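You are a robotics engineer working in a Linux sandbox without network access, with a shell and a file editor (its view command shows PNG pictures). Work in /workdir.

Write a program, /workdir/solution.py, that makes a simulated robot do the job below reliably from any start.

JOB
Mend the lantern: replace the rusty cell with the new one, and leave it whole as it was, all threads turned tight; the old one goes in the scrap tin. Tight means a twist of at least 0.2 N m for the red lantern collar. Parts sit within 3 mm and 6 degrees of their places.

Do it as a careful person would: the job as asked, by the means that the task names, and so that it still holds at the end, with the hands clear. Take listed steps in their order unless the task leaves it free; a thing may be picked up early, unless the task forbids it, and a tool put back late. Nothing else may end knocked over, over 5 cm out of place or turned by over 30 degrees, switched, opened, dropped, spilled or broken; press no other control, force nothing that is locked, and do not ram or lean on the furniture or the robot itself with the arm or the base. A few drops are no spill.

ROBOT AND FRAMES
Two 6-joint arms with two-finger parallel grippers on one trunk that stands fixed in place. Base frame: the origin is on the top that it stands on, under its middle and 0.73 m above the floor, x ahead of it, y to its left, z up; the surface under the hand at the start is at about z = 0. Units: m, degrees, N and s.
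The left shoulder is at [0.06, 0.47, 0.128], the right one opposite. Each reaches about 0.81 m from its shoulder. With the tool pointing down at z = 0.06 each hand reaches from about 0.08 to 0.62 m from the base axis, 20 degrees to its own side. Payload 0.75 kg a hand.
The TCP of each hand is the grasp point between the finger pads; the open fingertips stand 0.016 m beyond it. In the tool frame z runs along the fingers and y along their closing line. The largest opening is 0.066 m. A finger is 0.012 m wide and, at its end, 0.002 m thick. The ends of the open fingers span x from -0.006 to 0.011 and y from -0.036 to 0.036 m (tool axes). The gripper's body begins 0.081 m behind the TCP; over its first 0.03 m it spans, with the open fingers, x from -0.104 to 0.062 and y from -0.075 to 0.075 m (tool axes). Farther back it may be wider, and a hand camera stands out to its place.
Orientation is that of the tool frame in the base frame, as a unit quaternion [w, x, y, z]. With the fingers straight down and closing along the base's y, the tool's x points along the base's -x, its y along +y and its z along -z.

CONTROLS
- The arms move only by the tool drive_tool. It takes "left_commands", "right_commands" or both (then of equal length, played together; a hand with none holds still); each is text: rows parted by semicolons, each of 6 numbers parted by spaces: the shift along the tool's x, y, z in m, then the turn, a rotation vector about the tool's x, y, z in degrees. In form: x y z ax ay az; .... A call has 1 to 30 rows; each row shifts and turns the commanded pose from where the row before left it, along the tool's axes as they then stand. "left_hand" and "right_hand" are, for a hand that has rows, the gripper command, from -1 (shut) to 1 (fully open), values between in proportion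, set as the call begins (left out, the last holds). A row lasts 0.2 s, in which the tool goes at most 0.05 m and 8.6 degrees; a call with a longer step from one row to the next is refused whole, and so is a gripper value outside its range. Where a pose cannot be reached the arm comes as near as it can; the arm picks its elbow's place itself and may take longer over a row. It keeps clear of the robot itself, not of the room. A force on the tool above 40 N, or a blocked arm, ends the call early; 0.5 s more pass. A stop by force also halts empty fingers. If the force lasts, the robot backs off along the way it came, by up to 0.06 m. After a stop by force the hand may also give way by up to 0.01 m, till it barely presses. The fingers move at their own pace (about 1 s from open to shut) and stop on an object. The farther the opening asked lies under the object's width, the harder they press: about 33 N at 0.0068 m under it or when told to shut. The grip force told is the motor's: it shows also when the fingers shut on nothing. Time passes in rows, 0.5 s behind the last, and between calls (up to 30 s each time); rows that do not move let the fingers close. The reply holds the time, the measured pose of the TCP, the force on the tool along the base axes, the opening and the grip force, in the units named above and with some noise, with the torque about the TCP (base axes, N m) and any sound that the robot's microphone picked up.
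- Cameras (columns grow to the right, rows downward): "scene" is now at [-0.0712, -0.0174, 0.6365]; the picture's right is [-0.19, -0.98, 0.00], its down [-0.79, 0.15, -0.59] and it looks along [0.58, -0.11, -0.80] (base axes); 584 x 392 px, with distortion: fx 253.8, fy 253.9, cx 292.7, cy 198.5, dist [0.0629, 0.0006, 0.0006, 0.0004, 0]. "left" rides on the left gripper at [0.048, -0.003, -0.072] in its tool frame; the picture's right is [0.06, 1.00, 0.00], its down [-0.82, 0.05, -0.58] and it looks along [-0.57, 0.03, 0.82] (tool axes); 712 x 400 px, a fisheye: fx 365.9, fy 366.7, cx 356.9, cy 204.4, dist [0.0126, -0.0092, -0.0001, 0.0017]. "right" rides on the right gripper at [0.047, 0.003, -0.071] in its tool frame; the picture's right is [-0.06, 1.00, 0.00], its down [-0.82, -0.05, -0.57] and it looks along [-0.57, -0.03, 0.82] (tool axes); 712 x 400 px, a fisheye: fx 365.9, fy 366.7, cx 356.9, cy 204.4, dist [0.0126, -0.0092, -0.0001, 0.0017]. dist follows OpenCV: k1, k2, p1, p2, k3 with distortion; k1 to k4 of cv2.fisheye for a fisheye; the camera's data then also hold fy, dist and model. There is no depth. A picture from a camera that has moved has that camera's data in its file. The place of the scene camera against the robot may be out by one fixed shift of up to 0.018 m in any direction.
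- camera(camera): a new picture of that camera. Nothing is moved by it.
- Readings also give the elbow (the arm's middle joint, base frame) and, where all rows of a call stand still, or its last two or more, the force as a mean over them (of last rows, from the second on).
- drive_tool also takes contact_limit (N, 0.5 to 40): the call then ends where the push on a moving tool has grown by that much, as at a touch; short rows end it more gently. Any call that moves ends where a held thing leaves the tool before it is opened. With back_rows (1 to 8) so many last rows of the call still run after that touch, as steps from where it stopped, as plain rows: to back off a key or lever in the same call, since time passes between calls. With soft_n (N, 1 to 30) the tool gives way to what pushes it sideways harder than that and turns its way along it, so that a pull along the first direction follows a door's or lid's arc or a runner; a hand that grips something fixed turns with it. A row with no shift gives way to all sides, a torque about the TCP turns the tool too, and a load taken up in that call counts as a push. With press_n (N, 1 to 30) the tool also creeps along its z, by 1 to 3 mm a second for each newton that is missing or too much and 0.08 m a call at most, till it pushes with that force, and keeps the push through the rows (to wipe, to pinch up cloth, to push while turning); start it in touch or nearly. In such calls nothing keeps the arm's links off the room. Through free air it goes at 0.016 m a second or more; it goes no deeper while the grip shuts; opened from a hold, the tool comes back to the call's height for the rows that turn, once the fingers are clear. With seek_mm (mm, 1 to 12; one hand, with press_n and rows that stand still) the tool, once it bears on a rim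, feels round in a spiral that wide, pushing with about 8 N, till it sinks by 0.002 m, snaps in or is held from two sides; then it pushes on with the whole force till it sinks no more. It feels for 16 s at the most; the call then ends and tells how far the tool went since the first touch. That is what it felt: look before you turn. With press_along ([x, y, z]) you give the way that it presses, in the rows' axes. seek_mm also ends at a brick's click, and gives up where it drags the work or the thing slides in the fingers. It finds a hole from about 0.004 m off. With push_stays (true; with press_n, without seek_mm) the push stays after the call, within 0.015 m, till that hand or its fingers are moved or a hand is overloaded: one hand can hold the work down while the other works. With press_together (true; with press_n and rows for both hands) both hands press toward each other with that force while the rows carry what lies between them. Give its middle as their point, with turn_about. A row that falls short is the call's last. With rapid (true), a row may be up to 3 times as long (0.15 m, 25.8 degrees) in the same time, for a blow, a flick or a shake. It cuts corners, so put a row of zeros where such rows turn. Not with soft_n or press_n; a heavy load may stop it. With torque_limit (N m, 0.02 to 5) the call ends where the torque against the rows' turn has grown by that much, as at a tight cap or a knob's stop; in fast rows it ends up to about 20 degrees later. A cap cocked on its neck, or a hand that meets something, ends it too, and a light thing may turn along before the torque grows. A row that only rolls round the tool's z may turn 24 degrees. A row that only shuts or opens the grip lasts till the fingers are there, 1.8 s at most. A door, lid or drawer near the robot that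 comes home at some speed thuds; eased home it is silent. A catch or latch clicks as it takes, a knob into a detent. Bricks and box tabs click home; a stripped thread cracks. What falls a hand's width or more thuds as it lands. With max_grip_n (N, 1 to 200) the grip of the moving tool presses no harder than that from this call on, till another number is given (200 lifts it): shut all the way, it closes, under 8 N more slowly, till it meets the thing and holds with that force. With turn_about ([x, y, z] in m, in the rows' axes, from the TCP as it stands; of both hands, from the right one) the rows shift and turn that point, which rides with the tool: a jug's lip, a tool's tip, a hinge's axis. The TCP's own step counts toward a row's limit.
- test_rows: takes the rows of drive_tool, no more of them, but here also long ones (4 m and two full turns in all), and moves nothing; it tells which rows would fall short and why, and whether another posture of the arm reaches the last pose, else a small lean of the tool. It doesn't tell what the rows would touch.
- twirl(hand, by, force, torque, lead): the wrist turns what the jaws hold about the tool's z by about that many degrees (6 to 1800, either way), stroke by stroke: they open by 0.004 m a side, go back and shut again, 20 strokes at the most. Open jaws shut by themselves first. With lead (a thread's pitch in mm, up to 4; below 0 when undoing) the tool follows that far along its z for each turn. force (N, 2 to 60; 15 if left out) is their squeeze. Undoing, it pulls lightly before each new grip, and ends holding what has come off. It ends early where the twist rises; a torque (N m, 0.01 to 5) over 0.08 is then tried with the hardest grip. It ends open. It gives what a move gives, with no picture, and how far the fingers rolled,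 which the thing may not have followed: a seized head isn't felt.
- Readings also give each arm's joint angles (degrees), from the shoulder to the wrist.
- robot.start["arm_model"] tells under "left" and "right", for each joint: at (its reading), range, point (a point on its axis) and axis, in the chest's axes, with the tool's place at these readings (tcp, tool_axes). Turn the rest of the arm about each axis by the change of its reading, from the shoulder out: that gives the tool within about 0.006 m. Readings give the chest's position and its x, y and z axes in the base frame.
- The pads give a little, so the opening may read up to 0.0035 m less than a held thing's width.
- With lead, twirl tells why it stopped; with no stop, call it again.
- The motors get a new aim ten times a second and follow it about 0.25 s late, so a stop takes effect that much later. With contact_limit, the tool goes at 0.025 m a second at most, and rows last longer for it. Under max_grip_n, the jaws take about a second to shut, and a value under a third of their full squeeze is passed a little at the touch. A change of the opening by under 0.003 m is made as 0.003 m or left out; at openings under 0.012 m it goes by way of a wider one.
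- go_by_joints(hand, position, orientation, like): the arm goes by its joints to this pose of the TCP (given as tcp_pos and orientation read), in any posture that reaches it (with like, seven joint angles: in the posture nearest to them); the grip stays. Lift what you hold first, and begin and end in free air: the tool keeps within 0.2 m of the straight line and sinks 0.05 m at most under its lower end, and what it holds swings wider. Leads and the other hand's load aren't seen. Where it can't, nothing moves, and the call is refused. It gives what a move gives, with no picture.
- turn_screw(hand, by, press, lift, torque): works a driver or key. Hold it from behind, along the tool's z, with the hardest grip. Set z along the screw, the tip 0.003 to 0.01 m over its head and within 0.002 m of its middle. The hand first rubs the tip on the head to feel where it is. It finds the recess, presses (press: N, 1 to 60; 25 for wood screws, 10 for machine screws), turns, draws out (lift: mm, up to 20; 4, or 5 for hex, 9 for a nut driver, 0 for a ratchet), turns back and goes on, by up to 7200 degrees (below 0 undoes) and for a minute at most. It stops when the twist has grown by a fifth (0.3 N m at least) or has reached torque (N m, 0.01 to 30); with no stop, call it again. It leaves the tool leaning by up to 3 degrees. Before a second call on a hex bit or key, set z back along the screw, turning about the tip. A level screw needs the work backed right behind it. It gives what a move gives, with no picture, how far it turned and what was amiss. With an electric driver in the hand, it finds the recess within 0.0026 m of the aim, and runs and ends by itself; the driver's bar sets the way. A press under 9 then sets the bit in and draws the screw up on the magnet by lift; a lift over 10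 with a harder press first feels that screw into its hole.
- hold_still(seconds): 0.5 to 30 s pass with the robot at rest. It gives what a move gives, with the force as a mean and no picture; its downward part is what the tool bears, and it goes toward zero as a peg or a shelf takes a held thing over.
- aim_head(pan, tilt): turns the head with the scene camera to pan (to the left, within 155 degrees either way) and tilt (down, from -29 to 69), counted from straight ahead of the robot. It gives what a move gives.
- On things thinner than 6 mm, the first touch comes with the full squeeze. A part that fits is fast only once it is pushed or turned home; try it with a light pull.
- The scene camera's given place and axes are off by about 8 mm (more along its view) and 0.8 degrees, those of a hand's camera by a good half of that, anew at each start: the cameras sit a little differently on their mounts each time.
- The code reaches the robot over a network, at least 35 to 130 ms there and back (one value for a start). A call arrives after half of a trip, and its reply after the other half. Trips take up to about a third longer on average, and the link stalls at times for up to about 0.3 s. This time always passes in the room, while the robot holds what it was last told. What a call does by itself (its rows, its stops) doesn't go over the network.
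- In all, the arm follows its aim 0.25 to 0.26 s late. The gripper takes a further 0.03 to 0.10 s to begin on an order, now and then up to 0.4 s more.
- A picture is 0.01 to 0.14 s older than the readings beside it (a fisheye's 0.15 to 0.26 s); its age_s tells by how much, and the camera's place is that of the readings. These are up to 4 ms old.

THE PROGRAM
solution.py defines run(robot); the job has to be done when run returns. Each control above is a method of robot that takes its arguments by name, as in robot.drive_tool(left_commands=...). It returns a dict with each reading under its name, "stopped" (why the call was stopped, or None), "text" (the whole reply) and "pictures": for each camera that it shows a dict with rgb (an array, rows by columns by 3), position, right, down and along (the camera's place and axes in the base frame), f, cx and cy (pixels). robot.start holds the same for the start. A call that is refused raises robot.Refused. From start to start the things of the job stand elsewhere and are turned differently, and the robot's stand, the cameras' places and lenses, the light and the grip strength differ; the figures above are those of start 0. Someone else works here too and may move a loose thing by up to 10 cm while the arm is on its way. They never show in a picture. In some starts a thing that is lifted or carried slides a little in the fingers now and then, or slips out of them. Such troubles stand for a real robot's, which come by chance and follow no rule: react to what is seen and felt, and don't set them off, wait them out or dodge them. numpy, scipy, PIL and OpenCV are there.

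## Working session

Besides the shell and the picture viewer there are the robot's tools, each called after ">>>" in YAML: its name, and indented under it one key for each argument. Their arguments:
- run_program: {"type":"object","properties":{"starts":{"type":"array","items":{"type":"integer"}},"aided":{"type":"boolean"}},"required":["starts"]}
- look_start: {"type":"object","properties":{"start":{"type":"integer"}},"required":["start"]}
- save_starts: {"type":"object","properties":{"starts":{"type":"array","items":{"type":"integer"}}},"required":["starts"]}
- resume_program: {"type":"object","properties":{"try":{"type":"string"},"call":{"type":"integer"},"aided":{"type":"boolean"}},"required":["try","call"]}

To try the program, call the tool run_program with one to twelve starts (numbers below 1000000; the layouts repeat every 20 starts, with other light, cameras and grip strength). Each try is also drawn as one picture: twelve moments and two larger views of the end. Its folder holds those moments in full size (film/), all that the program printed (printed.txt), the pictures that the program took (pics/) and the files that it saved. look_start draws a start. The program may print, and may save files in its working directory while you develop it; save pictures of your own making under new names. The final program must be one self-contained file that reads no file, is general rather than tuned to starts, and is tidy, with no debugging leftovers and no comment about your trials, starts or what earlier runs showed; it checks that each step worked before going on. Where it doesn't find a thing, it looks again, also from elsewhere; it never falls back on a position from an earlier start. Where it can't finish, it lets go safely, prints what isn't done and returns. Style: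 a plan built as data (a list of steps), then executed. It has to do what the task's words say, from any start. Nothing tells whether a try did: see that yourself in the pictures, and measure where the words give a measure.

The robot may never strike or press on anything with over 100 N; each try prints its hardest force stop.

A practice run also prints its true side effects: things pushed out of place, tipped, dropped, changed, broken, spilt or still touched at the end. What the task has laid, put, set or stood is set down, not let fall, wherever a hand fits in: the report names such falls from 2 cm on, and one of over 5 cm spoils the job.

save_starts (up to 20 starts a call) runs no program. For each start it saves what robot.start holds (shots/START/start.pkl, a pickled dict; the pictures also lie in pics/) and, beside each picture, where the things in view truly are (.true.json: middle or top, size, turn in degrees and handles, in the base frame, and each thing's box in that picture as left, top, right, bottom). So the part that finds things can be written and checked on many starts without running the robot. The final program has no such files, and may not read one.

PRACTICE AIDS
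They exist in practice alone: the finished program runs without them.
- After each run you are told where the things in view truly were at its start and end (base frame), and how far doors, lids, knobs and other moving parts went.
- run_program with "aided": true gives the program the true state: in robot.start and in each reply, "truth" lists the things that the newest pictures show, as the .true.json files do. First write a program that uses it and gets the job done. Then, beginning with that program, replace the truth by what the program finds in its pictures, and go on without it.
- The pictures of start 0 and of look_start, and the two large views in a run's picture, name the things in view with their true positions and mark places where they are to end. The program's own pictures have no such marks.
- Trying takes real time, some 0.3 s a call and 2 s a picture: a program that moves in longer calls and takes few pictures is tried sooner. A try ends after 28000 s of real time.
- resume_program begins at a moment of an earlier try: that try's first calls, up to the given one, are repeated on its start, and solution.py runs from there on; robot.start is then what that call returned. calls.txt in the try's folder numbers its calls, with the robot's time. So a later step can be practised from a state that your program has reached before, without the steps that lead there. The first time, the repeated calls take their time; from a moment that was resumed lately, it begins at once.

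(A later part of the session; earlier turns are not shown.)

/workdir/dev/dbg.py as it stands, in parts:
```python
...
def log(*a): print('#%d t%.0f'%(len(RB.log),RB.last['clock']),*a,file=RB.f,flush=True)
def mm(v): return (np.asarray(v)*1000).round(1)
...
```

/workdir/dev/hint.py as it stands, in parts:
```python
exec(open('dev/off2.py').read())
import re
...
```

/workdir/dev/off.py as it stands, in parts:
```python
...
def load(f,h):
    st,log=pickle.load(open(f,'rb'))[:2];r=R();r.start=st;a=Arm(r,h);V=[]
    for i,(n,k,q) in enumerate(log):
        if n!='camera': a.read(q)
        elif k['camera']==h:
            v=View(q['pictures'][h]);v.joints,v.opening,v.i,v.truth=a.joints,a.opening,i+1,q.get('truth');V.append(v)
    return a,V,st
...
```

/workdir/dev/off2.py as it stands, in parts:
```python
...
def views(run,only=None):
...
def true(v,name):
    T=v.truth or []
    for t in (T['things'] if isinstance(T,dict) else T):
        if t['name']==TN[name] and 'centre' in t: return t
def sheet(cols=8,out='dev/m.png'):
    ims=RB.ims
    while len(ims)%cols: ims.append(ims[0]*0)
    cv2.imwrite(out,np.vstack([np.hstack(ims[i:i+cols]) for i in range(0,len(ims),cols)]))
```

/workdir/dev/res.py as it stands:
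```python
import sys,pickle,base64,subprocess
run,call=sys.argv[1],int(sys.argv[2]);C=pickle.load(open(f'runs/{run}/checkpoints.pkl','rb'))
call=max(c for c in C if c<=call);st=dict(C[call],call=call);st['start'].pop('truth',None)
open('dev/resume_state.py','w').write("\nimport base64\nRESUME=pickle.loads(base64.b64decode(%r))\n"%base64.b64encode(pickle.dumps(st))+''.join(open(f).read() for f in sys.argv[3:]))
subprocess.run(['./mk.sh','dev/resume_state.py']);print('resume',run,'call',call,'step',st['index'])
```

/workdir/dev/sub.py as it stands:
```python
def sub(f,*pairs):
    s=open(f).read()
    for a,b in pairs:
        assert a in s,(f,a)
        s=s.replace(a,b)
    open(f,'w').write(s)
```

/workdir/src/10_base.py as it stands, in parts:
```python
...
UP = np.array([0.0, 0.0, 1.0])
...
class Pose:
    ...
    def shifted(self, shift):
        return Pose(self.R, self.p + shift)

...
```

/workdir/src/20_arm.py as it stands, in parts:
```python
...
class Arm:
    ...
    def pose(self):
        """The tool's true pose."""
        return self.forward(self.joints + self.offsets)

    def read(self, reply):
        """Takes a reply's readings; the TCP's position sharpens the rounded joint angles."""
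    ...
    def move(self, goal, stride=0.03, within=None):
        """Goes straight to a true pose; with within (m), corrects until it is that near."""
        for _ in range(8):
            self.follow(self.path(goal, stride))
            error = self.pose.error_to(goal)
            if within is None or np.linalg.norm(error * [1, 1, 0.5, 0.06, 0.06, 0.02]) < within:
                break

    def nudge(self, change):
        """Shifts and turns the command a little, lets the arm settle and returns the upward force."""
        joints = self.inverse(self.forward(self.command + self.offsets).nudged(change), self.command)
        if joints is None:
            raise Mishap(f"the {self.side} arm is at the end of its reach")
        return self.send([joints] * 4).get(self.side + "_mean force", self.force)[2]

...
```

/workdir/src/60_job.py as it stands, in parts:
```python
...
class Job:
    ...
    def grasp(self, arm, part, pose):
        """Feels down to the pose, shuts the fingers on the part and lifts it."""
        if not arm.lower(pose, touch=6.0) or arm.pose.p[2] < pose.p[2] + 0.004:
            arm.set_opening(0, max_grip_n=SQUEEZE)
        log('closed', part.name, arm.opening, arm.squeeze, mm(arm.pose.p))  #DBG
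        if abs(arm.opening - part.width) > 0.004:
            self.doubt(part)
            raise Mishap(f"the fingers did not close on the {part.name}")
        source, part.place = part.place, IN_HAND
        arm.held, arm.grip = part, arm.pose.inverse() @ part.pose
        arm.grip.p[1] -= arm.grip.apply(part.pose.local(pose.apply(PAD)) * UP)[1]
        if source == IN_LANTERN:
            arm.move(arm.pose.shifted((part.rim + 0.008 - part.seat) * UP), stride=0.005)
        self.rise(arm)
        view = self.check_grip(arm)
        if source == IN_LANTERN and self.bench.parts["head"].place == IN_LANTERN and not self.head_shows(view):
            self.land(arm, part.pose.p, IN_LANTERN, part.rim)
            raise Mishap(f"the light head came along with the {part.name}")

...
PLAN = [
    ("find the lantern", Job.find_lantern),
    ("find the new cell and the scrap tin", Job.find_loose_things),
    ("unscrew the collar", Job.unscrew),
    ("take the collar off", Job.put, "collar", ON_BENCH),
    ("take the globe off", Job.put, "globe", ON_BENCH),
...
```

```bash
cd /workdir && for r in 018_start27 022_start62 022_start74; do echo == $r; grep -n "take the globe off" -A22 runs/$r/notes.txt | cut -c1-260; done
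```

```text
== 018_start27
32:#184 t249 STEP take the globe off
33-#184 t249 transfer globe left lean 0.0 direct True [150. 180.   0.]
34-#188 t256 refine globe [279.   64.1  59. ] [-1.1  1.3  0. ] 0.69
35-#202 t275 lower False 131.1(0.4,0.2)F1.1 127.4(0.6,-0.3)F1.5 124.6(0.3,0.5)F1.9 122.7(0.1,0.6)F1.9 117.6(0.8,-0.7)F1.1 115.8(0.6,-0.5)F1.0 112.8(-0.2,1.0)F1.5 110.6(-0.3,0.8)F2.0 108.7(-0.5,1.2)F2.1 105.9(-0.2,0.4)F2.0 maxF 2.0
36-#203 t277 closed globe 0.0441 23.8 [279.4  63.8 105.5]
37-#207 t282           TRUE head 279 64 156 y-90 t1 | refl 279 63 161 y-90 t1 | globe 279 63 162 y-90 t1 | old 280 61 43 y-90 t0
38-#207 t282 in hand globe w 0.0441 at [278.2  66.5 129.8] change [ 0.  -0.   0.2] tilt [ 0.5 -1.2] 0.64 [ 0.8 -1.7] 0.74
39-#211 t288           TRUE head 152 178 44 y-101 t0 | refl 152 178 49 y-101 t0 | globe 152 178 50 y-101 t0
40-#211 t288 in hand globe w 0.0441 at [151.3 180.9  17.5] change [ 0.6  0.  -0.1] tilt [-0.  -0.5] 0.63 [-0.  -0.5] 0.74
41-#217 t297 lower True 61.4(-1.3,-0.2)F2.0 58.4(-0.9,0.6)F1.4 55.2(-0.9,0.4)F1.6 51.9(0.3,-0.7)F1.6 49.8(0.4,-0.3)F1.4 49.3(-0.0,1.5)F13.5 maxF 2.0
42-#218 t298 put globe True [ 0.1 -1.7  2.6] tilt [-0.1  0.1]
43-#222 t304           TRUE head 151 176 29 y-102 t0 | refl 151 176 34 y-102 t0 | globe 151 176 36 y-102 t0
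44-#222 t304 refine globe [151.1 177.1   0. ] [ 1.  -1.3  0. ] 0.39
45-#222 t304 STEP take the light head with its reflector off
46-#222 t304 transfer head left lean 0.0 direct True [310. 340.   0.]
47-#226 t309 refine head [278.8  69.8  56. ] [-1.3  7.   0. ] 0.29
48-#226 t309 MISHAP the head is not where it was
49-#235 t318 transfer head left lean 0.0 direct True [310. 340.   0.]
50-#239 t323 refine head [278.6  70.3  56. ] [-1.5  7.5  0. ] 0.29
51-#239 t323 MISHAP the head is not where it was
52-#248 t332 transfer head left lean 0.0 direct True [310. 340.   0.]
53-#251 t337 refine head [278.   70.3  56. ] [-2.1  7.5  0. ] 0.31
54-#251 t337 MISHAP the head is not where it was
== 022_start62
35:#190 t258 STEP take the globe off
36-#190 t258 transfer globe left lean 0.0 set_down [190. -20.   0.]
37-#195 t265 refine globe [277.6 161.5  59. ] [-1.2  1.5  0. ] 0.77
38-#207 t282 lower False 134.1(-2.0,0.3)F2.1 131.4(-1.7,-0.3)F2.2 128.5(-1.0,-0.8)F2.1 124.6(-1.1,-0.6)F2.4 121.6(-0.8,-0.4)F2.3 118.7(0.6,0.2)F2.1 116.3(0.1,0.6)F2.2 112.9(0.8,-0.2)F2.5 110.2(0.6,0.2)F2.3 107.4(0.2,0.6)F2.5 105.9(0.0,0.8)F2.2 maxF 2.5
39-#208 t284 closed globe 0.0435 23.3 [277.4 161.  103.6]
40-#212 t289           TRUE head 275 163 140 y-91 t9 | refl 275 163 146 y-91 t8 | globe 275 163 160 y-90 t0 | old 279 161 43 y-90 t0
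41-#212 t289 in hand globe w 0.0435 at [274.6 163.2 127.8] change [ 0.3 -0.  -0. ] tilt [-55.9   0.7] 0.60 0.73
42-#212 t289 flange 0.20
43-#242 t331 lower True 173.0(2.6,-1.0)F-2.7 171.9(-0.4,0.7)F1.4 164.9(0.3,-0.8)F1.6 158.2(-0.5,-0.6)F2.4 147.7(-0.8,-0.2)F2.3 140.0(-1.2,0.2)F1.8 130.1(-1.2,0.9)F2.0 121.8(-1.0,0.3)F1.6 118.1(-0.5,0.5)F1.9 115.2(-0.7,0.8)F2.1 111.7(-0.6,0.7)F2.1 109.0(-0.5,0.
44-#243 t332 put globe True [ 0.7 -2.5 -2.8] tilt [127.8   0.3]
45-#245 t336 MISHAP the light head came along with the globe
46-#251 t342           TRUE head 344 53 19 y-174 t101 | refl 342 61 19 y-161 t90 | globe 279 159 89 y-91 t0
47-#251 t342 recognise collar (array([310.2, 340.3,   0. ]), array([0., 0.])) 0.84
48-#255 t346 recognise new cell (array([245.6,  79.5,   0. ]), array([0., 0.])) 0.88
49-#260 t354 recognise tin (array([ 299.6, -132.5,    0. ]), array([0., 0.])) 0.67
50-#260 t354 transfer globe left lean 0.0 set_down [190. -20.   0.]
51-#265 t362 refine globe [278.3 159.3  59. ] [-0.   0.3  0. ] 0.52
52-#278 t380 lower False 135.3(-1.1,0.7)F1.7 126.9(-0.7,-0.1)F2.4 124.6(-0.6,-0.1)F2.2 120.6(0.1,-0.8)F2.4 117.5(-0.1,-0.6)F1.8 115.1(-0.8,0.7)F1.8 112.5(-0.5,0.4)F2.2 109.9(-0.5,0.5)F2.2 107.4(-0.5,0.5)F2.1 106.0(-0.5,0.5)F2.4 maxF 2.4
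53-#279 t382 closed globe 0.0435 22.7 [278.3 158.7 104.1]
54-#283 t388           TRUE globe 277 160 158 y-90 t0
55-#283 t388 in hand globe w 0.0435 at [276.3 160.7 125.4] change [-0.3 -0.   2.8] tilt [-56.    0.4] 0.67 0.67
56-#283 t388 flange 0.20
57-#311 t427 lower True 173.9(1.5,-0.5)F-1.3 171.4(-0.5,2.2)F1.5 162.1(0.6,-0.4)F1.5 156.0(-1.1,-0.7)F2.3 147.1(-1.1,-0.8)F2.1 137.7(-0.8,-0.2)F2.2 129.1(0.5,-0.8)F2.1 123.0(0.3,-0.3)F1.9 119.3(0.1,-0.1)F1.9 116.6(0.3,-0.5)F2.2 114.2(0.0,-0.9)F1.6 111.4(-0.7,-
== 022_start74
46:#180 t247 STEP take the globe off
47-#180 t247 transfer globe left lean 0.0 set_down [150. 140.   0.]
48-#185 t254 refine globe [319.1 107.7  59. ] [-2.6  1.7  0. ] 0.78
49-#198 t272 lower False 134.5(-0.1,-0.0)F1.9 126.3(0.2,0.3)F2.4 123.9(-0.3,0.9)F2.5 119.9(0.4,-0.1)F2.1 114.5(0.4,-0.2)F0.3 113.6(-0.0,0.4)F1.7 111.9(-0.2,0.9)F2.1 109.4(-0.3,0.4)F2.3 106.4(0.0,-0.0)F2.3 104.6(0.1,-0.1)F1.9 maxF 2.5
50-#199 t274 closed globe 0.0437 23.3 [319.7 107.6 102.9]
51-#203 t279           TRUE head 326 116 135 y-92 t12 | refl 326 115 141 y-91 t10 | globe 326 115 161 y-91 t0
52-#203 t279 in hand globe w 0.0437 at [317.  110.5 128. ] change [ 0.  -0.2  0.3] tilt [-31.3   0.4] 0.50 0.50
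53-#203 t279 flange 0.18
54-#231 t318 lower True 173.3(1.6,-2.4)F-2.8 173.4(-0.6,0.8)F0.3 167.5(0.0,-0.6)F2.0 158.6(-0.5,0.1)F1.8 149.8(-0.4,0.1)F1.6 139.2(-0.1,-0.5)F1.6 131.5(-0.1,0.5)F1.9 125.0(0.3,-0.0)F2.0 122.7(0.3,0.2)F2.1 115.8(1.0,-1.1)F0.1 114.1(0.9,-0.8)F0.6 113.6(0.0,0.1)F
55-#232 t319 put globe True [ 1.8 -1.6  2.9] tilt [149.    0.2]
56-#234 t323 MISHAP the light head came along with the globe
57-#239 t329           TRUE head 329 111 85 y-90 t0 | refl 329 110 90 y-83 t0 | globe 329 111 92 y-88 t0
58-#239 t329 recognise collar (array([170.5,  17.8,   0. ]), array([0., 0.])) 0.94
59-#243 t333 recognise new cell (array([317.8, 188. ,   0. ]), array([0., 0.])) 0.85
60-#247 t338 recognise tin (array([316.2, -82.6,   0. ]), array([0., 0.])) 0.75
61-#247 t338 transfer globe left lean 0.0 set_down [150. 140.   0.]
62-#251 t342 refine globe [319.7 106.5  59. ] [-1.2  0.4  0. ] 0.72
63-#263 t359 lower False 135.2(-0.4,-0.9)F1.8 132.8(-0.6,-0.5)F2.0 130.2(0.3,0.2)F2.3 126.8(0.2,0.3)F2.2 124.5(0.1,0.2)F2.1 118.3(0.7,-0.6)F0.6 116.4(0.7,-0.7)F1.4 114.4(-0.5,0.7)F2.2 111.1(0.2,-0.1)F1.9 108.8(-0.1,0.3)F2.0 105.8(0.5,-0.5)F2.0 maxF 2.3
64-#264 t361 closed globe 0.0436 23.9 [319.6 107.3 105.6]
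65-#268 t367           TRUE globe 327 112 160 y-88 t0
66-#268 t367 in hand globe w 0.0436 at [318.  107.3 127.5] change [-0.1 -0.1  0.6] tilt [-1.3  0.4] 0.55 0.55
67-#268 t367 flange 0.75
68-#272 t373           TRUE globe 159 144 164 y-108 t0
```

```bash
cd /workdir && cat runs/022_start71/notes.txt | grep -v -E "^#[0-9]+ t[0-9]+ (undo|screw)" | cut -c1-240 | sed -n 1,110p
```

```text
#0 t0 STEP find the lantern
#5 t8           TRUE new 209 -103 35 y-154 t0 | head 330 60 85 y-90 t0 | refl 330 60 90 y-90 t0 | globe 330 60 92 y-90 t0 | collar 330 60 59 y-90 t0 | tin 316 -158 20 y120 t0
#8 t13           TRUE foot 329 60 28 y-90 t0
#45 t55 calib left 11 29 0.31 [ 0.   0.2  0.2 -0.6  0.7 -0.5] [ 45.4   0.9 -67.6] [327.7  61.4   0. ] [0. 0. 0.]
#45 t55 STEP find the new cell and the scrap tin
#49 t61 recognise new cell (array([ 207.9, -102.2,    0. ]), array([0., 0.])) 0.97
#93 t115 calib right 12 27 0.36 [-0.2  0.2 -0.6  1.6 -3.  -2.4] [ 48.5   2.9 -65.9] [341.8  64.8   0. ] [0.  0.  0.1]
#97 t120 recognise tin (array([ 312.5, -155.9,    0. ]), array([0., 0.])) 0.69
#97 t120 STEP unscrew the collar
#162 t211           TRUE collar 330 59 79 y87 t1
#162 t211 free? [-0.7  0.1  5.1] [(20, 0.8), (20, 4.7)] [ 1.3 -1.5 -3.3]
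#165 t215 STEP take the collar off
#165 t215 transfer collar left lean 0.0 set_down [250. 220.   0.]
#180 t237 lower False 110.9(-0.2,0.9)F1.6 102.9(0.6,0.6)F1.7 98.3(1.1,0.1)F1.8 95.6(1.1,-0.0)F1.9 91.7(1.0,0.3)F2.1 89.0(0.3,0.2)F2.0 85.5(-0.2,0.7)F1.8 83.0(-0.0,0.1)F1.9 82.4(-0.5,0.0)F2.0 81.2(-0.3,-0.7)F1.7 maxF 2.1
#181 t238 closed collar 0.0564 22.4 [327.9  62.2  81. ]
#185 t245           TRUE collar 330 60 160 y87 t0
#185 t245 in hand collar w 0.0564 at [328.4  62.4 139.1] change [ 0.4 -0.   0.9] tilt [118.4   0.2] 0.77 0.91
#185 t245 flange 0.79
#186 t248 DROP collar 12/15 [-62.5 126.4 147.2]
#187 t249    [drive_tool] None ['heard: thud']
#188 t250 MISHAP dev slip
#192 t254           TRUE collar 268 187 21 y92 t0
#192 t254 in seat? collar [ 2.5 -7.7 51. ] 0.25
#200 t264 recognise collar (array([264.4, 189.5,  -0. ]), array([0., 0.])) 0.91
#204 t269 recognise new cell (array([ 208., -102.,    0.]), array([0., 0.])) 0.99
#208 t278 recognise tin (array([ 313.8, -157.7,    0. ]), array([0., 0.])) 0.68
#208 t278 STEP take the globe off
#208 t278 transfer globe left lean 0.0 set_down [150.  60.   0.]
#212 t286 refine globe [327.7  62.3  59. ] [-0.   0.9  0. ] 0.64
#224 t302 lower False 132.5(0.0,-0.3)F1.8 129.5(0.2,-0.6)F1.6 126.1(0.1,-0.3)F1.8 123.4(-0.3,0.2)F2.2 120.5(-0.7,0.8)F2.0 117.7(-0.7,0.8)F2.0 114.2(-0.7,0.8)F1.8 109.3(0.2,-0.5)F1.6 107.9(0.4,-0.6)F1.6 106.9(0.2,-0.3)F2.2 104.8(-0.4,0.0)F1.
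#225 t304 closed globe 0.0434 22.4 [328.2  62.5 104.6]
#229 t310           TRUE globe 328 62 164 y-90 t0
#229 t310 in hand globe w 0.0434 at [327.4  63.6 131.7] change [-0.6  0.1 -0. ] tilt [-95.    0.2] 0.68 0.68
#229 t310 flange 0.78
#232 t315           TRUE globe 150 58 163 y-112 t0
#232 t315 in hand globe w 0.0434 at [149.   59.3 131.7] change [ 0.1  0.1 -0. ] tilt [136.5   0.5] 0.63 0.63
#232 t315 bare? 88 0.0
#236 t320           TRUE globe 152 60 47 y-111 t0
#236 t320 in hand globe w 0.0434 at [150.2  61.1  16.4] change [ 0.1 -0.   0. ] tilt [-63.3   0.3] 0.61 0.61
#242 t328 lower True 60.7(-0.5,-0.1)F1.7 58.3(-0.4,0.2)F1.6 55.8(-0.4,0.2)F1.7 51.5(-0.3,-0.3)F1.6 49.3(-0.2,0.1)F1.2 47.0(0.2,-0.2)F6.1 maxF 1.7
#243 t329 put globe True [-0.2  0.1  1.5] tilt [-36.1   0.1]
#247 t334           TRUE globe 152 59 33 y-111 t0
#247 t334 refine globe [150.1  59.5   0. ] [ 0.3 -0.6  0. ] 0.66
#247 t334 STEP take the light head with its reflector off
#247 t334 transfer head left lean 0.0 set_down [310. 320.   0.]
#253 t342 refine head [327.1  62.6  56. ] [-0.5  1.2  0. ] 0.76
#264 t357 lower False 104.1(1.7,0.4)F1.9 100.9(0.7,0.7)F1.9 98.2(-0.5,-0.2)F1.6 94.7(-0.4,-0.6)F1.8 92.3(-0.5,-0.0)F1.8 89.5(-0.6,0.1)F1.8 86.2(-0.8,-0.2)F1.8 83.3(-0.6,0.4)F2.0 81.8(-0.4,0.5)F1.9 79.2(-0.3,0.6)F2.1 maxF 2.0
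#265 t359 closed head 0.0375 22.8 [327.5  62.3  79. ]
#269 t364           TRUE refl 330 59 105 y-93 t1
#269 t364 in hand head w 0.0369 at [326.5  62.5  89.4] change [ 1.  -0.3  2.7] tilt [-58.6   0.4] 0.23 0.23
#273 t371           TRUE head 334 304 17 y36 t111 | refl 314 319 110 y-79 t28 | foot 330 45 36 y-90 t11
#273 t371 in hand head w 0.0363 at [310.8 320.7  90.2] change [-0.9  0.1  4.5] tilt [-30.4   0.1] 0.22 0.22
#273 t371 bare? 78 0.0
#277 t375           TRUE refl 315 318 33 y-84 t38
#277 t375 in hand head w 0.0363 at [313.3 318.2  16.3] change [-3.3 -0.1  1.2] tilt [-113.8    0. ] 0.26 0.26
#282 t382 lower True 35.7(1.7,-0.7)F6.1 30.9(1.4,-0.4)F1.8 28.8(1.1,0.1)F2.0 25.5(0.7,0.4)F1.7 25.2(0.5,0.4)F12.4 maxF 6.1
#283 t383 put head True [-0.7 -0.4  2.2] tilt [-17.8   0.5]
#287 t389           TRUE head 339 300 16 y60 t111 | refl 307 324 8 y-44 t0 | old 331 49 51 y-90 t11
#287 t389 refine head [299.9 327.8   0. ] [-9.3  8.2  0. ] 0.34
#287 t389 STEP put the rusty cell in the scrap tin
#287 t389 transfer rusty cell left lean 0.0 set_down [190. -20.   0.]
#293 t395 refine rusty cell [330.   54.2   8. ] [ 2.3 -7.2  0. ] 0.45
#304 t410 lower False 99.1(-1.9,0.4)F1.4 98.2(-1.9,0.8)F2.0 93.9(-0.6,0.1)F1.8 91.0(1.3,1.1)F2.0 87.5(1.7,0.2)F1.9 85.6(1.5,0.5)F2.0 82.1(1.2,1.0)F2.0 79.3(1.3,0.5)F1.9 77.5(1.3,-0.2)F1.8 74.2(0.8,-1.3)F0.0 maxF 2.0
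#305 t412 closed rusty cell 0.0487 22.9 [326.6  54.4  72.9]
#305 t412 MISHAP the fingers did not close on the rusty cell
#311 t419 in seat? rusty cell [ 2.5 -7.4  8. ] 0.55
#315 t423 recognise collar (array([264.2, 189.3,   0. ]), array([0., 0.])) 0.96
#318 t426 recognise globe (array([150.1,  59.5,   0. ]), array([0., 0.])) 0.74
#321 t430 recognise head (array([301.8, 329.7,   0. ]), array([0., 0.])) 0.34
#324 t434 recognise head (array([344.7, 259.4,   0. ]), array([0., 0.])) 0.26
#327 t439 recognise head (array([304.5, 334.6,   0. ]), array([0., 0.])) 0.36
#334 t450 recognise head (array([161.9,  13.5,   0. ]), array([0., 0.])) 0.23
#338 t454 recognise head (array([314.4, 323.3,   0. ]), array([0., 0.])) 0.17
#341 t458 recognise head (array([154.7,  10.2,   0. ]), array([0., 0.])) 0.26
#344 t462 recognise head None 0.00
#352 t472 recognise head (array([132.2,  70.8,   0. ]), array([0., 0.])) 0.33
#356 t477 recognise head (array([300.5, 326.4,   0. ]), array([0., 0.])) 0.25
#359 t481 recognise head (array([159.5,  55.6,   0. ]), array([0., 0.])) 0.24
#363 t490 recognise head (array([ 351.9, -177.1,    0. ]), array([0., 0.])) 0.23
#371 t503 recognise head (array([149.2,  59.8,   0. ]), array([0., 0.])) 0.28
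#375 t508 recognise head (array([306. , 334.5,   0. ]), array([0., 0.])) 0.28
#380 t517 recognise head (array([ 345.4, -176.6,    0. ]), array([0., 0.])) 0.22
#385 t527 recognise head (array([146.7,  55.1,   0. ]), array([0., 0.])) 0.49
#389 t532 recognise new cell (array([ 207.8, -102.2,    0. ]), array([0., 0.])) 0.97
#394 t541 recognise tin (array([ 313.8, -157.8,    0. ]), array([0., 0.])) 0.75
#394 t541 transfer rusty cell left lean 0.0 set_down [150. -40.   0.]
#400 t550 refine rusty cell [329.1  50.6   8. ] [-1.  -3.4  0. ] 0.43
#414 t569 lower False 105.5(-2.1,-0.9)F2.1 97.2(-0.5,0.2)F1.9 91.6(1.0,0.2)F1.7 88.9(0.8,0.7)F2.0 85.0(0.4,1.3)F2.3 83.2(0.5,0.9)F1.7 79.1(0.9,0.0)F1.4 77.5(0.4,0.4)F1.9 77.0(0.3,0.3)F1.9 74.6(-0.4,0.4)F1.9 maxF 2.3
#415 t571 closed rusty cell 0.0484 23.0 [329.1  50.5  72.2]
#415 t571 MISHAP the fingers did not close on the rusty cell
#421 t579 in seat? rusty cell [ 2.6 -7.6  8. ] 0.55
#424 t582 recognise collar (array([264.2, 189.4,   0. ]), array([0., 0.])) 0.98
#427 t585 recognise globe (array([150. ,  59.5,   0. ]), array([0., 0.])) 0.74
#430 t587 recognise head (array([153.2,  49.9,   0. ]), array([0., 0.])) 0.23
#433 t591 recognise head (array([171.6,  48.6,   0. ]), array([0., 0.])) 0.26
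#436 t596 recognise head (array([137.8,  42.5,   0. ]), array([0., 0.])) 0.28
#443 t608 recognise head (array([162.5,  12. ,   0. ]), array([0., 0.])) 0.30
#446 t612 recognise head (array([319.4, 297.3,   0. ]), array([0., 0.])) 0.23
#449 t616 recognise head (array([153.2,  46.3,   0. ]), array([0., 0.])) 0.22
#453 t623 recognise head (array([ 312.6, -172.6,    0. ]), array([0., 0.])) 0.28
#460 t634 recognise head (array([163.3,  53.6,   0. ]), array([0., 0.])) 0.17
#464 t638 recognise head (array([328.7, 285.2,   0. ]), array([0., 0.])) 0.28
#467 t642 recognise head (array([159.4,  52.7,   0. ]), array([0., 0.])) 0.18
#471 t647 recognise head None 0.00
#479 t659 recognise head (array([128.2,  19.7,   0. ]), array([0., 0.])) 0.30
#483 t664 recognise head (array([299.2, 317.3,   0. ]), array([0., 0.])) 0.23
#487 t668 recognise head (array([143.6,  42.8,   0. ]), array([0., 0.])) 0.30
#490 t672 recognise head (array([145.7,  56.8,   0. ]), array([0., 0.])) 0.44
#493 t676 recognise new cell (array([ 207.7, -102.2,    0. ]), array([0., 0.])) 0.97
#497 t684 recognise tin (array([ 312.6, -155.8,    0. ]), array([0., 0.])) 0.61
```

```bash
cd /workdir && cat > dev/pp.py <<'E'
import sys
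exec(open('dev/off2.py').read())
run=sys.argv[1];ids=[int(a) for a in sys.argv[2:]]
ims=[]
for v in views(run,ids):
    im=(255*(v.rgb/255)**.8).astype(np.uint8)[::-1,::-1,::-1].copy();cv2.putText(im,str(v.i),(4,16),0,.6,(0,255,255));ims.append(im)
while len(ims)%2: ims.append(ims[0]*0)
cv2.imwrite('dev/m.png',np.vstack([np.hstack(ims[i:i+2]) for i in range(0,len(ims),2)]))
E
python dev/pp.py 022_start71 253 269 273 287; python - <<'E'
import pickle,numpy as np
st,lg,V=pickle.load(open('/workdir/runs/022_start71/log.pkl','rb'))
for i in range(262,274):
    n,k,r=lg[i]; print(i+1,n,{a:(b if len(str(b))<40 else str(len(b.split(';')))+' rows') for a,b in k.items()},r.get('left_tcp_pos'),r.get('left_force'),r.get('left_gripper_width'),r.get('clock'))
E
```

```text
263 drive_tool {'left_commands': '4 rows'} [0.3279, 0.0579, 0.0847] [-0.6, -0.2, 1.7] 0.0654 355.8
264 drive_tool {'left_commands': '4 rows'} [0.3277, 0.0578, 0.082] [-0.1, 0.9, 1.6] 0.0654 357.1
265 drive_tool {'left_commands': '3 rows', 'max_grip_n': 25, 'left_hand': -1.0} [0.3279, 0.058, 0.0818] [1.9, -0.7, 6.7] 0.0375 359.3
266 drive_tool {'left_commands': '7 rows'} [0.3269, 0.0591, 0.1079] [1.2, -1.6, -3.3] 0.0369 361.3
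267 drive_tool {'left_commands': '3 rows'} [0.3277, 0.0575, 0.1174] [0.3, -1.0, -2.3] 0.0369 362.5
268 hold_still {'seconds': 0.5} [0.3277, 0.0574, 0.1179] [2.3, -1.7, -2.9] 0.0369 363.5
269 camera {'camera': 'left'} None None None None
270 drive_tool {'left_commands': '23 rows'} [0.308, 0.3149, 0.1244] [2.3, -1.6, 0.8] 0.0363 368.9
271 drive_tool {'left_commands': '1 rows'} [0.3124, 0.3172, 0.1197] [-3.0, 1.6, -1.1] 0.0363 369.7
272 hold_still {'seconds': 0.5} [0.3127, 0.3172, 0.1198] [-1.9, 1.7, -0.4] 0.0363 370.8
273 camera {'camera': 'left'} None None None None
274 drive_tool {'left_commands': '8 rows'} [0.3165, 0.3149, 0.0458] [-0.3, 1.0, 8.6] 0.0366 373.2
```

View /workdir/dev/m.png

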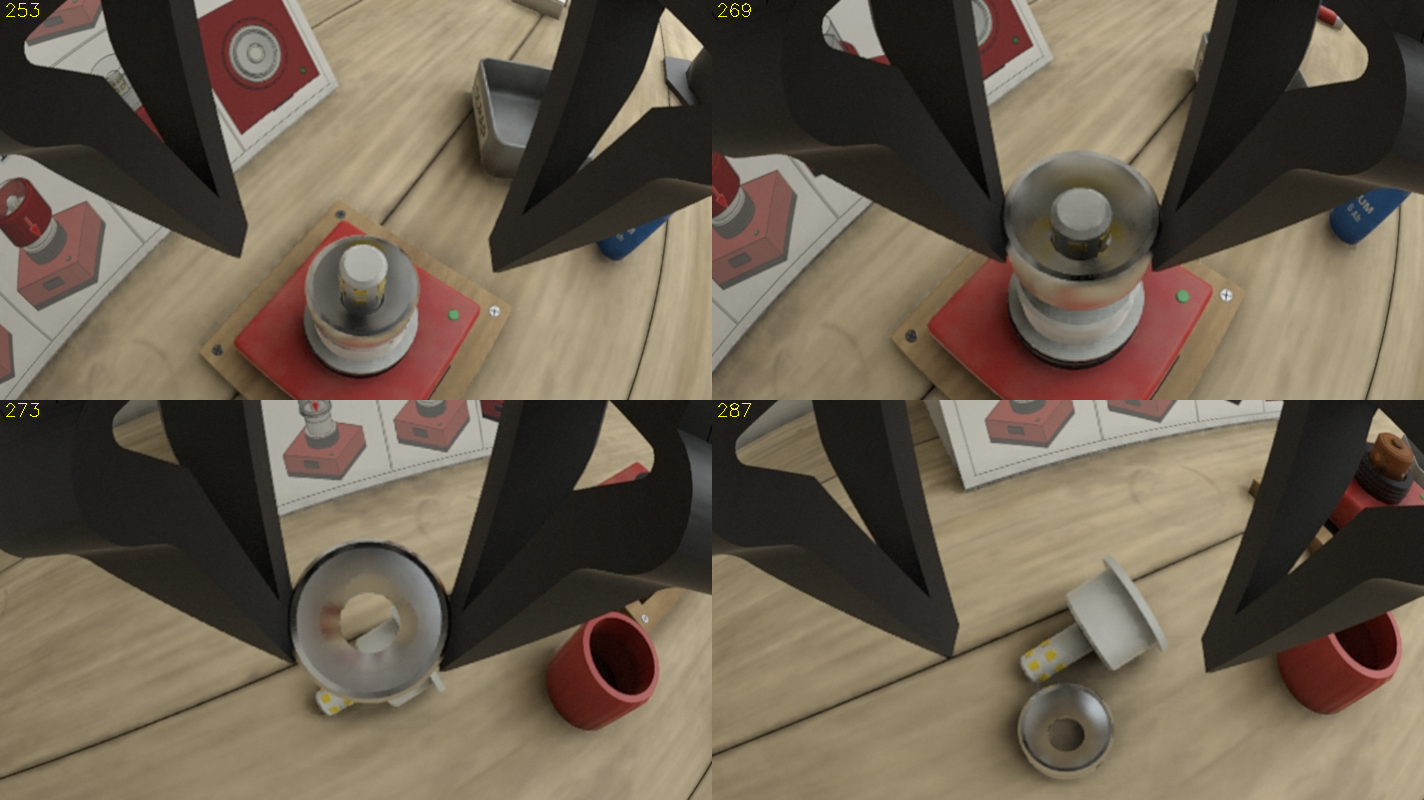

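```bash
cd /workdir && python - <<'E'
import glob,re,numpy as np,collections
S=collections.defaultdict(list);W=collections.defaultdict(list)
for f in sorted(glob.glob('runs/01[68]_*/notes.txt')+glob.glob('runs/02[12]_*/notes.txt')):
    closed=None
    for l in open(f):
        m=re.search(r'closed (.*?) ([\d.]+) ([\d.]+) \[(.*?)\]',l)
        if m: closed=(m[1],float(m[2]),np.array(m[4].split(),float))
        m=re.search(r'in hand (.*?) w ([\d.]+) at \[(.*?)\] change \[(.*?)\].* ([\d.]+)$',l.strip())
        if m:
            S[m[1]].append(float(m[5]));W[m[1]].append(float(m[2]))
            ch=np.array(m[4].split(),float)
            if float(m[5])<.42 or abs(ch).max()>4.5: print(f.split('/')[1],l.strip()[:150])
for k in S: print(k,len(S[k]),np.percentile(S[k],[0,2,5,25,50,100]),np.percentile(W[k],[0,2,50,100]))
E
grep -l "left the tool" runs/*/notes.txt; grep -h -B4 -A3 "left the tool" runs/018*/notes.txt | cut -c1-200
```

```text
018_start22 #222 t300 in hand globe w 0.0437 at [189.4 -19.   12.5] change [ 1.8 -0.   5.9] tilt [ 0.7 -2.6] 0.45 [ 0.7 -2.6] 0.79
018_start22 #256 t346 in hand head w 0.0377 at [276.5 162.   80.3] change [-1.   0.  11.6] tilt [ 0.2 -0.4] 0.46 [-1.6  2.2] 0.45
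018_start29 #398 t535 in hand new cell w 0.031 at [359.5  10.9  70.6] change [ 1.  -0.   5.1] tilt [ 1.2 -1.8] 0.72 [ 1.2 -1.8] 0.80
018_start30 #165 t238 in hand globe w 0.0434 at [251.8 -18.3   8. ] change [ 0.8 -0.  10.9] tilt [-0.6 -1.6] 0.61 [-0.6 -1.6] 0.89
018_start30 #232 t328 in hand rusty cell w 0.0308 at [275.  160.1  72.3] change [-0.7 -0.  12.3] tilt [-0.2  0.2] 0.76 [-0.2  0.2] 0.82
022_start71 #269 t364 in hand head w 0.0369 at [326.5  62.5  89.4] change [ 1.  -0.3  2.7] tilt [-58.6   0.4] 0.23 0.23
022_start71 #273 t371 in hand head w 0.0363 at [310.8 320.7  90.2] change [-0.9  0.1  4.5] tilt [-30.4   0.1] 0.22 0.22
022_start71 #277 t375 in hand head w 0.0363 at [313.3 318.2  16.3] change [-3.3 -0.1  1.2] tilt [-113.8    0. ] 0.26 0.26
collar 101 [0.49 0.53 0.58 0.87 0.92 0.98] [0.056  0.0562 0.0564 0.0573]
globe 89 [0.5    0.5576 0.574  0.65   0.7    0.89  ] [0.0434 0.0434 0.0437 0.0442]
head 74 [0.22   0.2438 0.443  0.5725 0.64   0.78  ] [0.0363   0.036576 0.0378   0.0382  ]
rusty cell 92 [0.6  0.65 0.66 0.76 0.8  0.9 ] [0.0307 0.0308 0.0309 0.0312]
new cell 35 [0.63  0.664 0.694 0.76  0.79  0.9  ] [0.0308 0.0308 0.031  0.0314]
runs/013_start0/notes.txt
runs/018_start21/notes.txt
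runs/022_start63/notes.txt
#248 t348 lower False 103.7(0.6,-0.7)F2.2 100.6(0.2,-0.3)F2.1 97.2(0.0,-0.1)F2.3 94.0(-0.7,0.7)F2.0 90.9(-0.2,0.0)F2.2 88.4(-0.1,-0.3)F2.5 85.7(-0.1,-0.0)F2.1 82.5(-0.4,0.3)F1.8 79.8(-0.4,0.3)F1.9 79.
#249 t350 closed head 0.0378 22.1 [324.7 106.2  76.9]
#253 t354           TRUE head 328 112 121 y-91 t1 | refl 328 112 126 y-92 t1
#253 t354 in hand head w 0.0378 at [323.7 106.8  91.5] change [ 0.2 -0.2  0.4] tilt [ 0.4 -0.5] 0.57 [-1.2  1.6] 0.59
#254 t357    [drive_tool] stopped in row 5 (left hand): the held thing left the tool; the commanded pose is now the measured one ['stopped in row 5 (left hand): the held thing left the tool; the comma
#254 t357 MISHAP the left arm was stopped: stopped in row 5 (left hand): the held thing left the tool; the commanded pose is now the measured one
#256 t358           TRUE head 189 172 19 y-173 t101 | refl 196 167 19 y50 t90
#260 t363           TRUE old 330 111 43 y-90 t0
#267 t372 recognise head [197.1   1.1   0. ] 0.34 [0.12]
```

```bash
cd /workdir && cp -r src dev/src_v022 && python - <<'E'
exec(open('dev/sub.py').read())
sub('src/20_arm.py',('''    def nudge(self, change):''','''    def draw_up(self, rise):
        """Rises straight, in short steps of which each corrects the one before."""
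        start = self.pose
        trace = []  #DBG
        for height in np.linspace(0, rise, 2 + int(rise / 0.0035))[1:]:
            self.move(start.shifted(height * UP))
            trace.append('%.1f(%.1f,%.1f)' % tuple(mm(self.pose.p - start.p)[[2, 0, 1]]))  #DBG
        log('draw', *trace)  #DBG

    def nudge(self, change):'''))
sub('src/60_job.py',('''arm.move(arm.pose.shifted((part.rim + 0.008 - part.seat) * UP), stride=0.005)''','''arm.draw_up(part.rim + 0.004 - part.seat)'''))
E
cat > dev/stopat.py <<'E'
PLAN[globals().get('STOP',6):]=[]
E
python dev/res.py 022_start62 190 dev/stopat.py; python - <<'E'
import json
T=json.load(open('/workdir/start0/pics/000_scene.true.json')) if False else None
E
ls start0/pics shots | head -20; python - <<'E'
import json,glob
f=sorted(glob.glob('/workdir/shots/0/pics/*scene*.true.json'))
T=json.load(open(f[0]))
for t in (T['things'] if isinstance(T,dict) else T): print({k:v for k,v in t.items() if k in('name','centre','size')})
E
```

```text
1898 solution.py
resume 022_start62 call 190 step 4
shots:
0
1
10
11
12
13
14
15
16
17
18
19
2
3
4
5
6
7
8
{'name': 'cell', 'centre': [0.319, 0.05, 0.035], 'size': [0.032, 0.032, 0.07]}
{'name': 'white light head', 'centre': [0.33, 0.16, 0.085], 'size': [0.049, 0.049, 0.058]}
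{'name': 'silver reflector', 'centre': [0.33, 0.16, 0.09], 'size': [0.038, 0.038, 0.016]}
{'name': 'clear lantern globe', 'centre': [0.33, 0.16, 0.092], 'size': [0.049, 0.049, 0.065]}
{'name': 'red lantern collar', 'centre': [0.33, 0.16, 0.059], 'size': [0.058, 0.058, 0.042]}
{'name': 'scrap tin', 'size': [0.1, 0.075]}
{'name': 'scrap tin', 'centre': [0.349, -0.082, 0.02], 'size': [0.11, 0.085, 0.04]}
{'name': 'red lantern foot', 'centre': [0.329, 0.16, 0.028], 'size': [0.092, 0.094, 0.056]}
{'name': 'leaflet', 'centre': [0.554, 0.165, 0.133], 'size': [0.42, 0.193, 0.265]}
{'name': 'porcelain fuse cover', 'centre': [0.38, -0.36, 0.016], 'size': [0.036, 0.076, 0.031]}
{'name': 'red cartridge fuse', 'centre': [0.275, -0.368, 0.011], 'size': [0.021, 0.058, 0.021]}
```

>>> resume_program:
  try: "022_start62"
  call: 190
  aided: true

```text
start 62: the program ran to its end; ended at 389 s after 109 calls; force stops 0; side effects: none; picture: runs/023_start62/film.png
truly, at the start (base frame, m): cell middle [0.247, 0.079, 0.035], turned 69.0 degrees; white light head middle [0.28, 0.16, 0.085], turned -90.0 degrees; silver reflector middle [0.28, 0.16, 0.09], turned -90.0 degrees; clear lantern globe middle [0.28, 0.16, 0.092], turned -90.0 degrees; red lantern collar middle [0.28, 0.16, 0.059], turned -90.0 degrees; scrap tin top [0.302, -0.131, 0.004], turned -88.0 degrees; porcelain fuse cover middle [0.33, -0.5, 0.016], turned -93.0 degrees; porcelain fuse cover middle [0.33, -0.43, 0.016], turned -88.0 degrees; porcelain tumbler switch middle [0.44, -0.5, 0.02], turned -90.0 degrees; porcelain tumbler switch middle [0.44, -0.42, 0.02], turned -90.0 degrees; porcelain fuse cover middle [0.33, -0.36, 0.016], turned -86.0 degrees; brown switch dome middle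 [0.44, -0.335, 0.013], turned -90.0 degrees; yellow cartridge fuse middle [0.225, -0.5, 0.011], turned -95.0 degrees; blue cartridge fuse middle [0.225, -0.434, 0.011], turned -87.0 degrees; red cartridge fuse middle [0.225, -0.368, 0.011], turned -86.0 degrees; leaflet middle [0.581, 0.147, 0.133], turned -99.0 degrees
truly, at the end (base frame, m): cell middle [0.247, 0.079, 0.035], turned 69.0 degrees; white light head middle [0.291, 0.0, 0.029], turned -119.0 degrees; silver reflector middle [0.291, -0.001, 0.034], turned -119.0 degrees; clear lantern globe middle [0.191, -0.021, 0.033], turned -111.0 degrees; red lantern collar middle [0.312, 0.34, 0.021], turned 115.0 degrees; rusty cell middle [0.279, 0.161, 0.043], turned -90.0 degrees; scrap tin top [0.302, -0.131, 0.004], turned -88.0 degrees; scrap tin middle [0.302, -0.131, 0.02], turned -88.0 degrees; red lantern foot middle [0.278, 0.161, 0.028], turned -90.0 degrees; porcelain fuse cover middle [0.33, -0.43, 0.016], turned -88.0 degrees; porcelain fuse cover middle [0.33, -0.36, 0.016], turned -86.0 degrees; porcelain fuse cover middle [0.33, -0.5, 0.016], turned -93.0 degrees; blue cartridge fuse middle [0.225, -0.434, 0.011], turned -87.0 degrees; red cartridge fuse middle [0.225, -0.368, 0.011], turned -86.0 degrees; porcelain tumbler switch middle [0.44, -0.42, 0.02], turned -90.0 degrees; yellow cartridge fuse middle [0.225, -0.5, 0.011], turned -95.0 degrees
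The lantern is mended.
```

```bash
cd /workdir; cut -c1-420 runs/023_start62/notes.txt | grep -v " lower "
```

```text
#190 t258 STEP take the globe off
#190 t258 transfer globe left lean 0.0 set_down [190. -20.   0.]
#195 t265           TRUE new 247 79 35 y69 t0 | head 279 161 85 y-90 t0 | refl 279 161 90 y-90 t0 | globe 278 161 92 y-90 t0 | collar 312 340 21 y115 t0 | foot 278 161 28 y-90 t0
#195 t265 refine globe [277.6 161.5  59. ] [-1.2  1.5  0. ] 0.79
#208 t284 closed globe 0.0435 23.7 [277.5 162.1 105.1]
#225 t297 draw 2.0(-0.9,1.3) 7.7(-0.4,0.4) 10.0(0.3,-0.2) 13.0(0.8,-0.7) 17.4(-0.1,0.3) 20.4(0.1,0.4) 24.5(-0.3,0.0) 27.1(-0.7,-0.3) 31.0(-0.6,-0.4) 35.2(-0.1,0.1) 37.9(-0.1,0.9) 41.2(0.4,-0.1) 44.2(-0.2,0.9) 49.6(0.4,-0.3) 51.3(0.1,-0.7) 56.3(-0.3,0.5) 60.0(0.3,-0.3)
#228 t300           TRUE globe 279 160 161 y-90 t0
#228 t300 in hand globe w 0.0435 at [278.8 160.5 128.8] change [ 0.   0.1 -0.2] tilt [-147.4    0.1] 0.64 0.64
#228 t300 flange 0.82
#233 t307           TRUE globe 190 -20 164 y-111 t0 | tin 302 -131 20 y-88 t0
#233 t307 in hand globe w 0.0435 at [189.2 -19.8 131.5] change [ 0.  -0.1  0.1] tilt [-172.1    0. ] 0.71 0.71
#233 t307 bare? 85 0.0
#238 t312           TRUE globe 191 -20 50 y-111 t0
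#238 t312 in hand globe w 0.0435 at [190.  -19.3  18. ] change [0.4 0.  0. ] tilt [-76.    0.7] 0.68 0.79
#247 t325 put globe True [ 0.4 -0.5  0.5] tilt [107.4   0.3]
#251 t330           TRUE globe 191 -21 33 y-111 t0
#251 t330 refine globe [190.5 -20.8   0. ] [ 0.1 -0.2  0. ] 0.88
#251 t330 STEP take the light head with its reflector off
#251 t330 transfer head left lean 0.0 set_down [290.   0.   0.]
#256 t336 refine head [277.5 161.9  56. ] [-1.3  2.   0. ] 0.79
#269 t355 closed head 0.0375 22.2 [276.6 163.4  76.9]
#277 t362 draw 2.5(-0.5,1.1) 6.5(-0.2,0.1) 10.2(0.1,-0.5) 13.1(-0.2,0.3) 15.2(0.2,-0.3) 19.5(-0.1,0.1) 24.2(0.5,-0.8) 25.5(0.2,0.0)
#280 t364           TRUE head 278 162 120 y-91 t0 | refl 278 162 125 y-91 t0
#280 t364 in hand head w 0.0375 at [277.1 162.9  91. ] change [ 0.5 -0.  -0.3] tilt [117.6   0.2] 0.67 0.67
#284 t370           TRUE head 292 -1 125 y-120 t0 | refl 292 -1 130 y-120 t0
#284 t370 in hand head w 0.0375 at [291.   -0.6  95.6] change [-0.3  0.2  0.4] tilt [-49.8   0.2] 0.50 0.50
#284 t370 bare? 88 0.0
#288 t374           TRUE head 291 0 46 y-120 t0 | refl 291 0 51 y-120 t0
#288 t374 in hand head w 0.0375 at [289.9   0.2  17.2] change [ 0.2 -0.1 -0.2] tilt [87.4  0.1] 0.60 0.60
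#295 t384 put head True [ 0.1 -0.1  0.2] tilt [97.5  0.1]
#299 t389           TRUE head 291 0 29 y-119 t0 | refl 291 -1 34 y-119 t0
#299 t389 refine head [290.2  -0.3   0. ] [ 0.2 -0.2  0. ] 0.68
```

```bash
cd /workdir && grep -n -A60 "DROP new" runs/022_start60/notes.txt | grep -v -E " (lower|undo|screw) " | cut -c1-170 | head -50; echo; grep -A42 "DROP head" runs/022_start65/notes.txt | cut -c1-330 | head -42
```

```text
148:#554 t779 DROP new cell 0/10 [ -11.5 -107.7   87.9]
149-#556 t781 MISHAP dev slip
150-#560 t786           TRUE new 237 39 16 y-140 t90 | collar 197 2 21 y65 t0
151-#560 t786 in seat? new cell [-7.4  8.6  8. ] 0.34
152-#567 t794 recognise new cell None 0.00
153-#570 t799 recognise new cell None 0.00
154-#574 t808 recognise new cell (array([ 304.4, -426.8,   16. ]), array([-177.5,   90. ])) 0.33
155-#578 t814 recognise new cell None 0.00
156-#586 t828 recognise new cell None 0.00
157-#589 t832 recognise new cell None 0.00
158-#594 t842 recognise new cell None 0.00
159-#597 t846 recognise new cell (array([ 299.5, -425.8,   16. ]), array([-176.4,   90. ])) 0.23
160-#604 t857 recognise new cell None 0.00
161-#607 t862 recognise new cell None 0.00
162-#612 t874 recognise new cell (array([ 305.4, -415.6,   16. ]), array([-176.2,   90. ])) 0.10
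163-#616 t883 recognise new cell (array([236.5,  70.4,  56.1]), array([-76.2, 130.7])) 0.37
164-#616 t883 TROUBLE the new cell is not to be found

#261 t356 DROP head 12/15 [-141.5    2.7   99.1]
#262 t357    [drive_tool] None ['heard: thud']
#263 t359 MISHAP dev slip
#268 t365           TRUE head 133 94 19 y-19 t100 | refl 130 89 19 y-4 t98
#268 t365 in seat? head [-5.7  8.4 56. ] 0.23
#275 t374 recognise head (array([146.1, 118.7,  27. ]), array([-122.9,  101. ])) 0.61
#278 t381 recognise head (array([147.4, 118.5,  27. ]), array([-122.9,  101. ])) 0.53
#281 t388 recognise collar (array([210.6,  18.6,   0. ]), array([0., 0.])) 0.97
#284 t392 recognise globe (array([310.9, 340.2,   0. ]), array([0., 0.])) 0.67
#288 t397 recognise new cell (array([384.2,  23.9,   0. ]), array([0., 0.])) 0.97
#292 t404 recognise tin (array([ 284. , -131.1,    0. ]), array([0., 0.])) 0.75
#296 t412 recognise head (array([146. , 118.5,  27. ]), array([-122.9,  101. ])) 0.58
#299 t418 recognise head (array([147.7, 118.6,  27. ]), array([-123.,  101.])) 0.52
#299 t418 turn over head left [-123.  101.  101. -123.    7.]
#315 t444 lower False 71.2(-0.3,-0.1)F2.2 61.2(-0.3,-0.3)F2.2 52.7(0.5,0.6)F2.1 49.7(-0.6,-0.3)F2.5 46.0(-0.6,-0.3)F2.4 42.6(0.1,0.2)F1.8 41.2(-0.1,1.0)F2.3 37.6(-0.2,0.7)F2.0 35.3(0.2,-0.5)F2.1 33.5(0.0,-0.2)F2.4 maxF 2.5
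#316 t446 closed head 0.0468 23.0 [140.1 107.9  32.9]
#316 t446 MISHAP the fingers did not close on the head
#321 t453 recognise collar (array([210.6,  19.1,   0. ]), array([0., 0.])) 0.99
#324 t457 recognise globe (array([310.8, 340.4,   0. ]), array([0., 0.])) 0.63
#328 t462 recognise head (array([146.1, 118.6,  27. ]), array([-122.9,  101. ])) 0.61
#331 t469 recognise head (array([147.1, 118.7,  27. ]), array([-123.,  101.])) 0.59
#334 t476 recognise new cell (array([384.3,  24.2,   0. ]), array([0., 0.])) 0.96
#338 t483 recognise tin (array([ 284. , -131.1,    0. ]), array([0., 0.])) 0.75
#343 t491 recognise head (array([146. , 118.8,  27. ]), array([-122.6,  101. ])) 0.65
#346 t498 recognise head (array([147.7, 118.4,  27. ]), array([-123.1,  101. ])) 0.55
#346 t498 turn over head left [-123.1  101.   101.  -123.1    7. ]
#363 t524 lower False 71.6(1.1,0.6)F2.1 61.9(-0.1,0.2)F2.5 53.7(-0.2,0.2)F2.2 50.0(-0.4,0.1)F2.2 47.5(-0.7,0.2)F2.4 45.1(-0.6,-0.2)F2.4 40.5(-0.1,-0.8)F1.4 38.0(0.1,-0.5)F2.0 35.9(-0.2,-0.1)F2.2 34.4(-0.2,0.2)F1.9 33.4(-0.0,0.2)F1.9 maxF 2.5
#364 t526 closed head 0.0468 22.5 [140.7 107.2  32.2]
#364 t526 MISHAP the fingers did not close on the head
#369 t534 recognise collar (array([210.7,  19. ,   0. ]), array([0., 0.])) 0.97
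#373 t539 recognise globe (array([310.9, 340.2,   0. ]), array([0., 0.])) 0.69
#377 t544 recognise head (array([146.7, 117.9,  27. ]), array([-123.4,  101. ])) 0.59
#380 t551 recognise head (array([148.1, 118.1,  27. ]), array([-123.3,  101. ])) 0.56
#383 t559 recognise new cell (array([384.3,  24.1,   0. ]), array([0., 0.])) 0.95
#387 t567 recognise tin (array([ 283.9, -131. ,    0. ]), array([0., 0.])) 0.75
#392 t575 recognise head (array([146.5, 118.1,  27. ]), array([-123.9,  101. ])) 0.57
#395 t582 recognise head (array([148.1, 117.8,  27. ]), array([-124.,  101.])) 0.55
#395 t582 turn over head left [-124.  101.  101. -124.    7.]
#412 t609 lower False 72.3(0.1,-0.2)F2.1 61.9(-0.3,0.9)F2.2 53.4(-0.2,0.5)F2.5 49.7(-0.2,0.3)F2.4 47.2(0.0,-0.1)F2.3 44.4(-0.2,0.7)F2.2 40.9(-0.2,0.7)F2.2 38.7(-0.2,0.5)F2.1 35.3(0.1,-0.6)F2.4 33.7(0.4,-0.8)F1.9 32.5(0.1,-0.8)F2.2 maxF 2.5
#413 t611 closed head 0.0462 21.1 [139.9 107.9  31.7]
#413 t611 MISHAP the fingers did not close on the head
#418 t618           TRUE refl 130 88 19 y-12 t95
```

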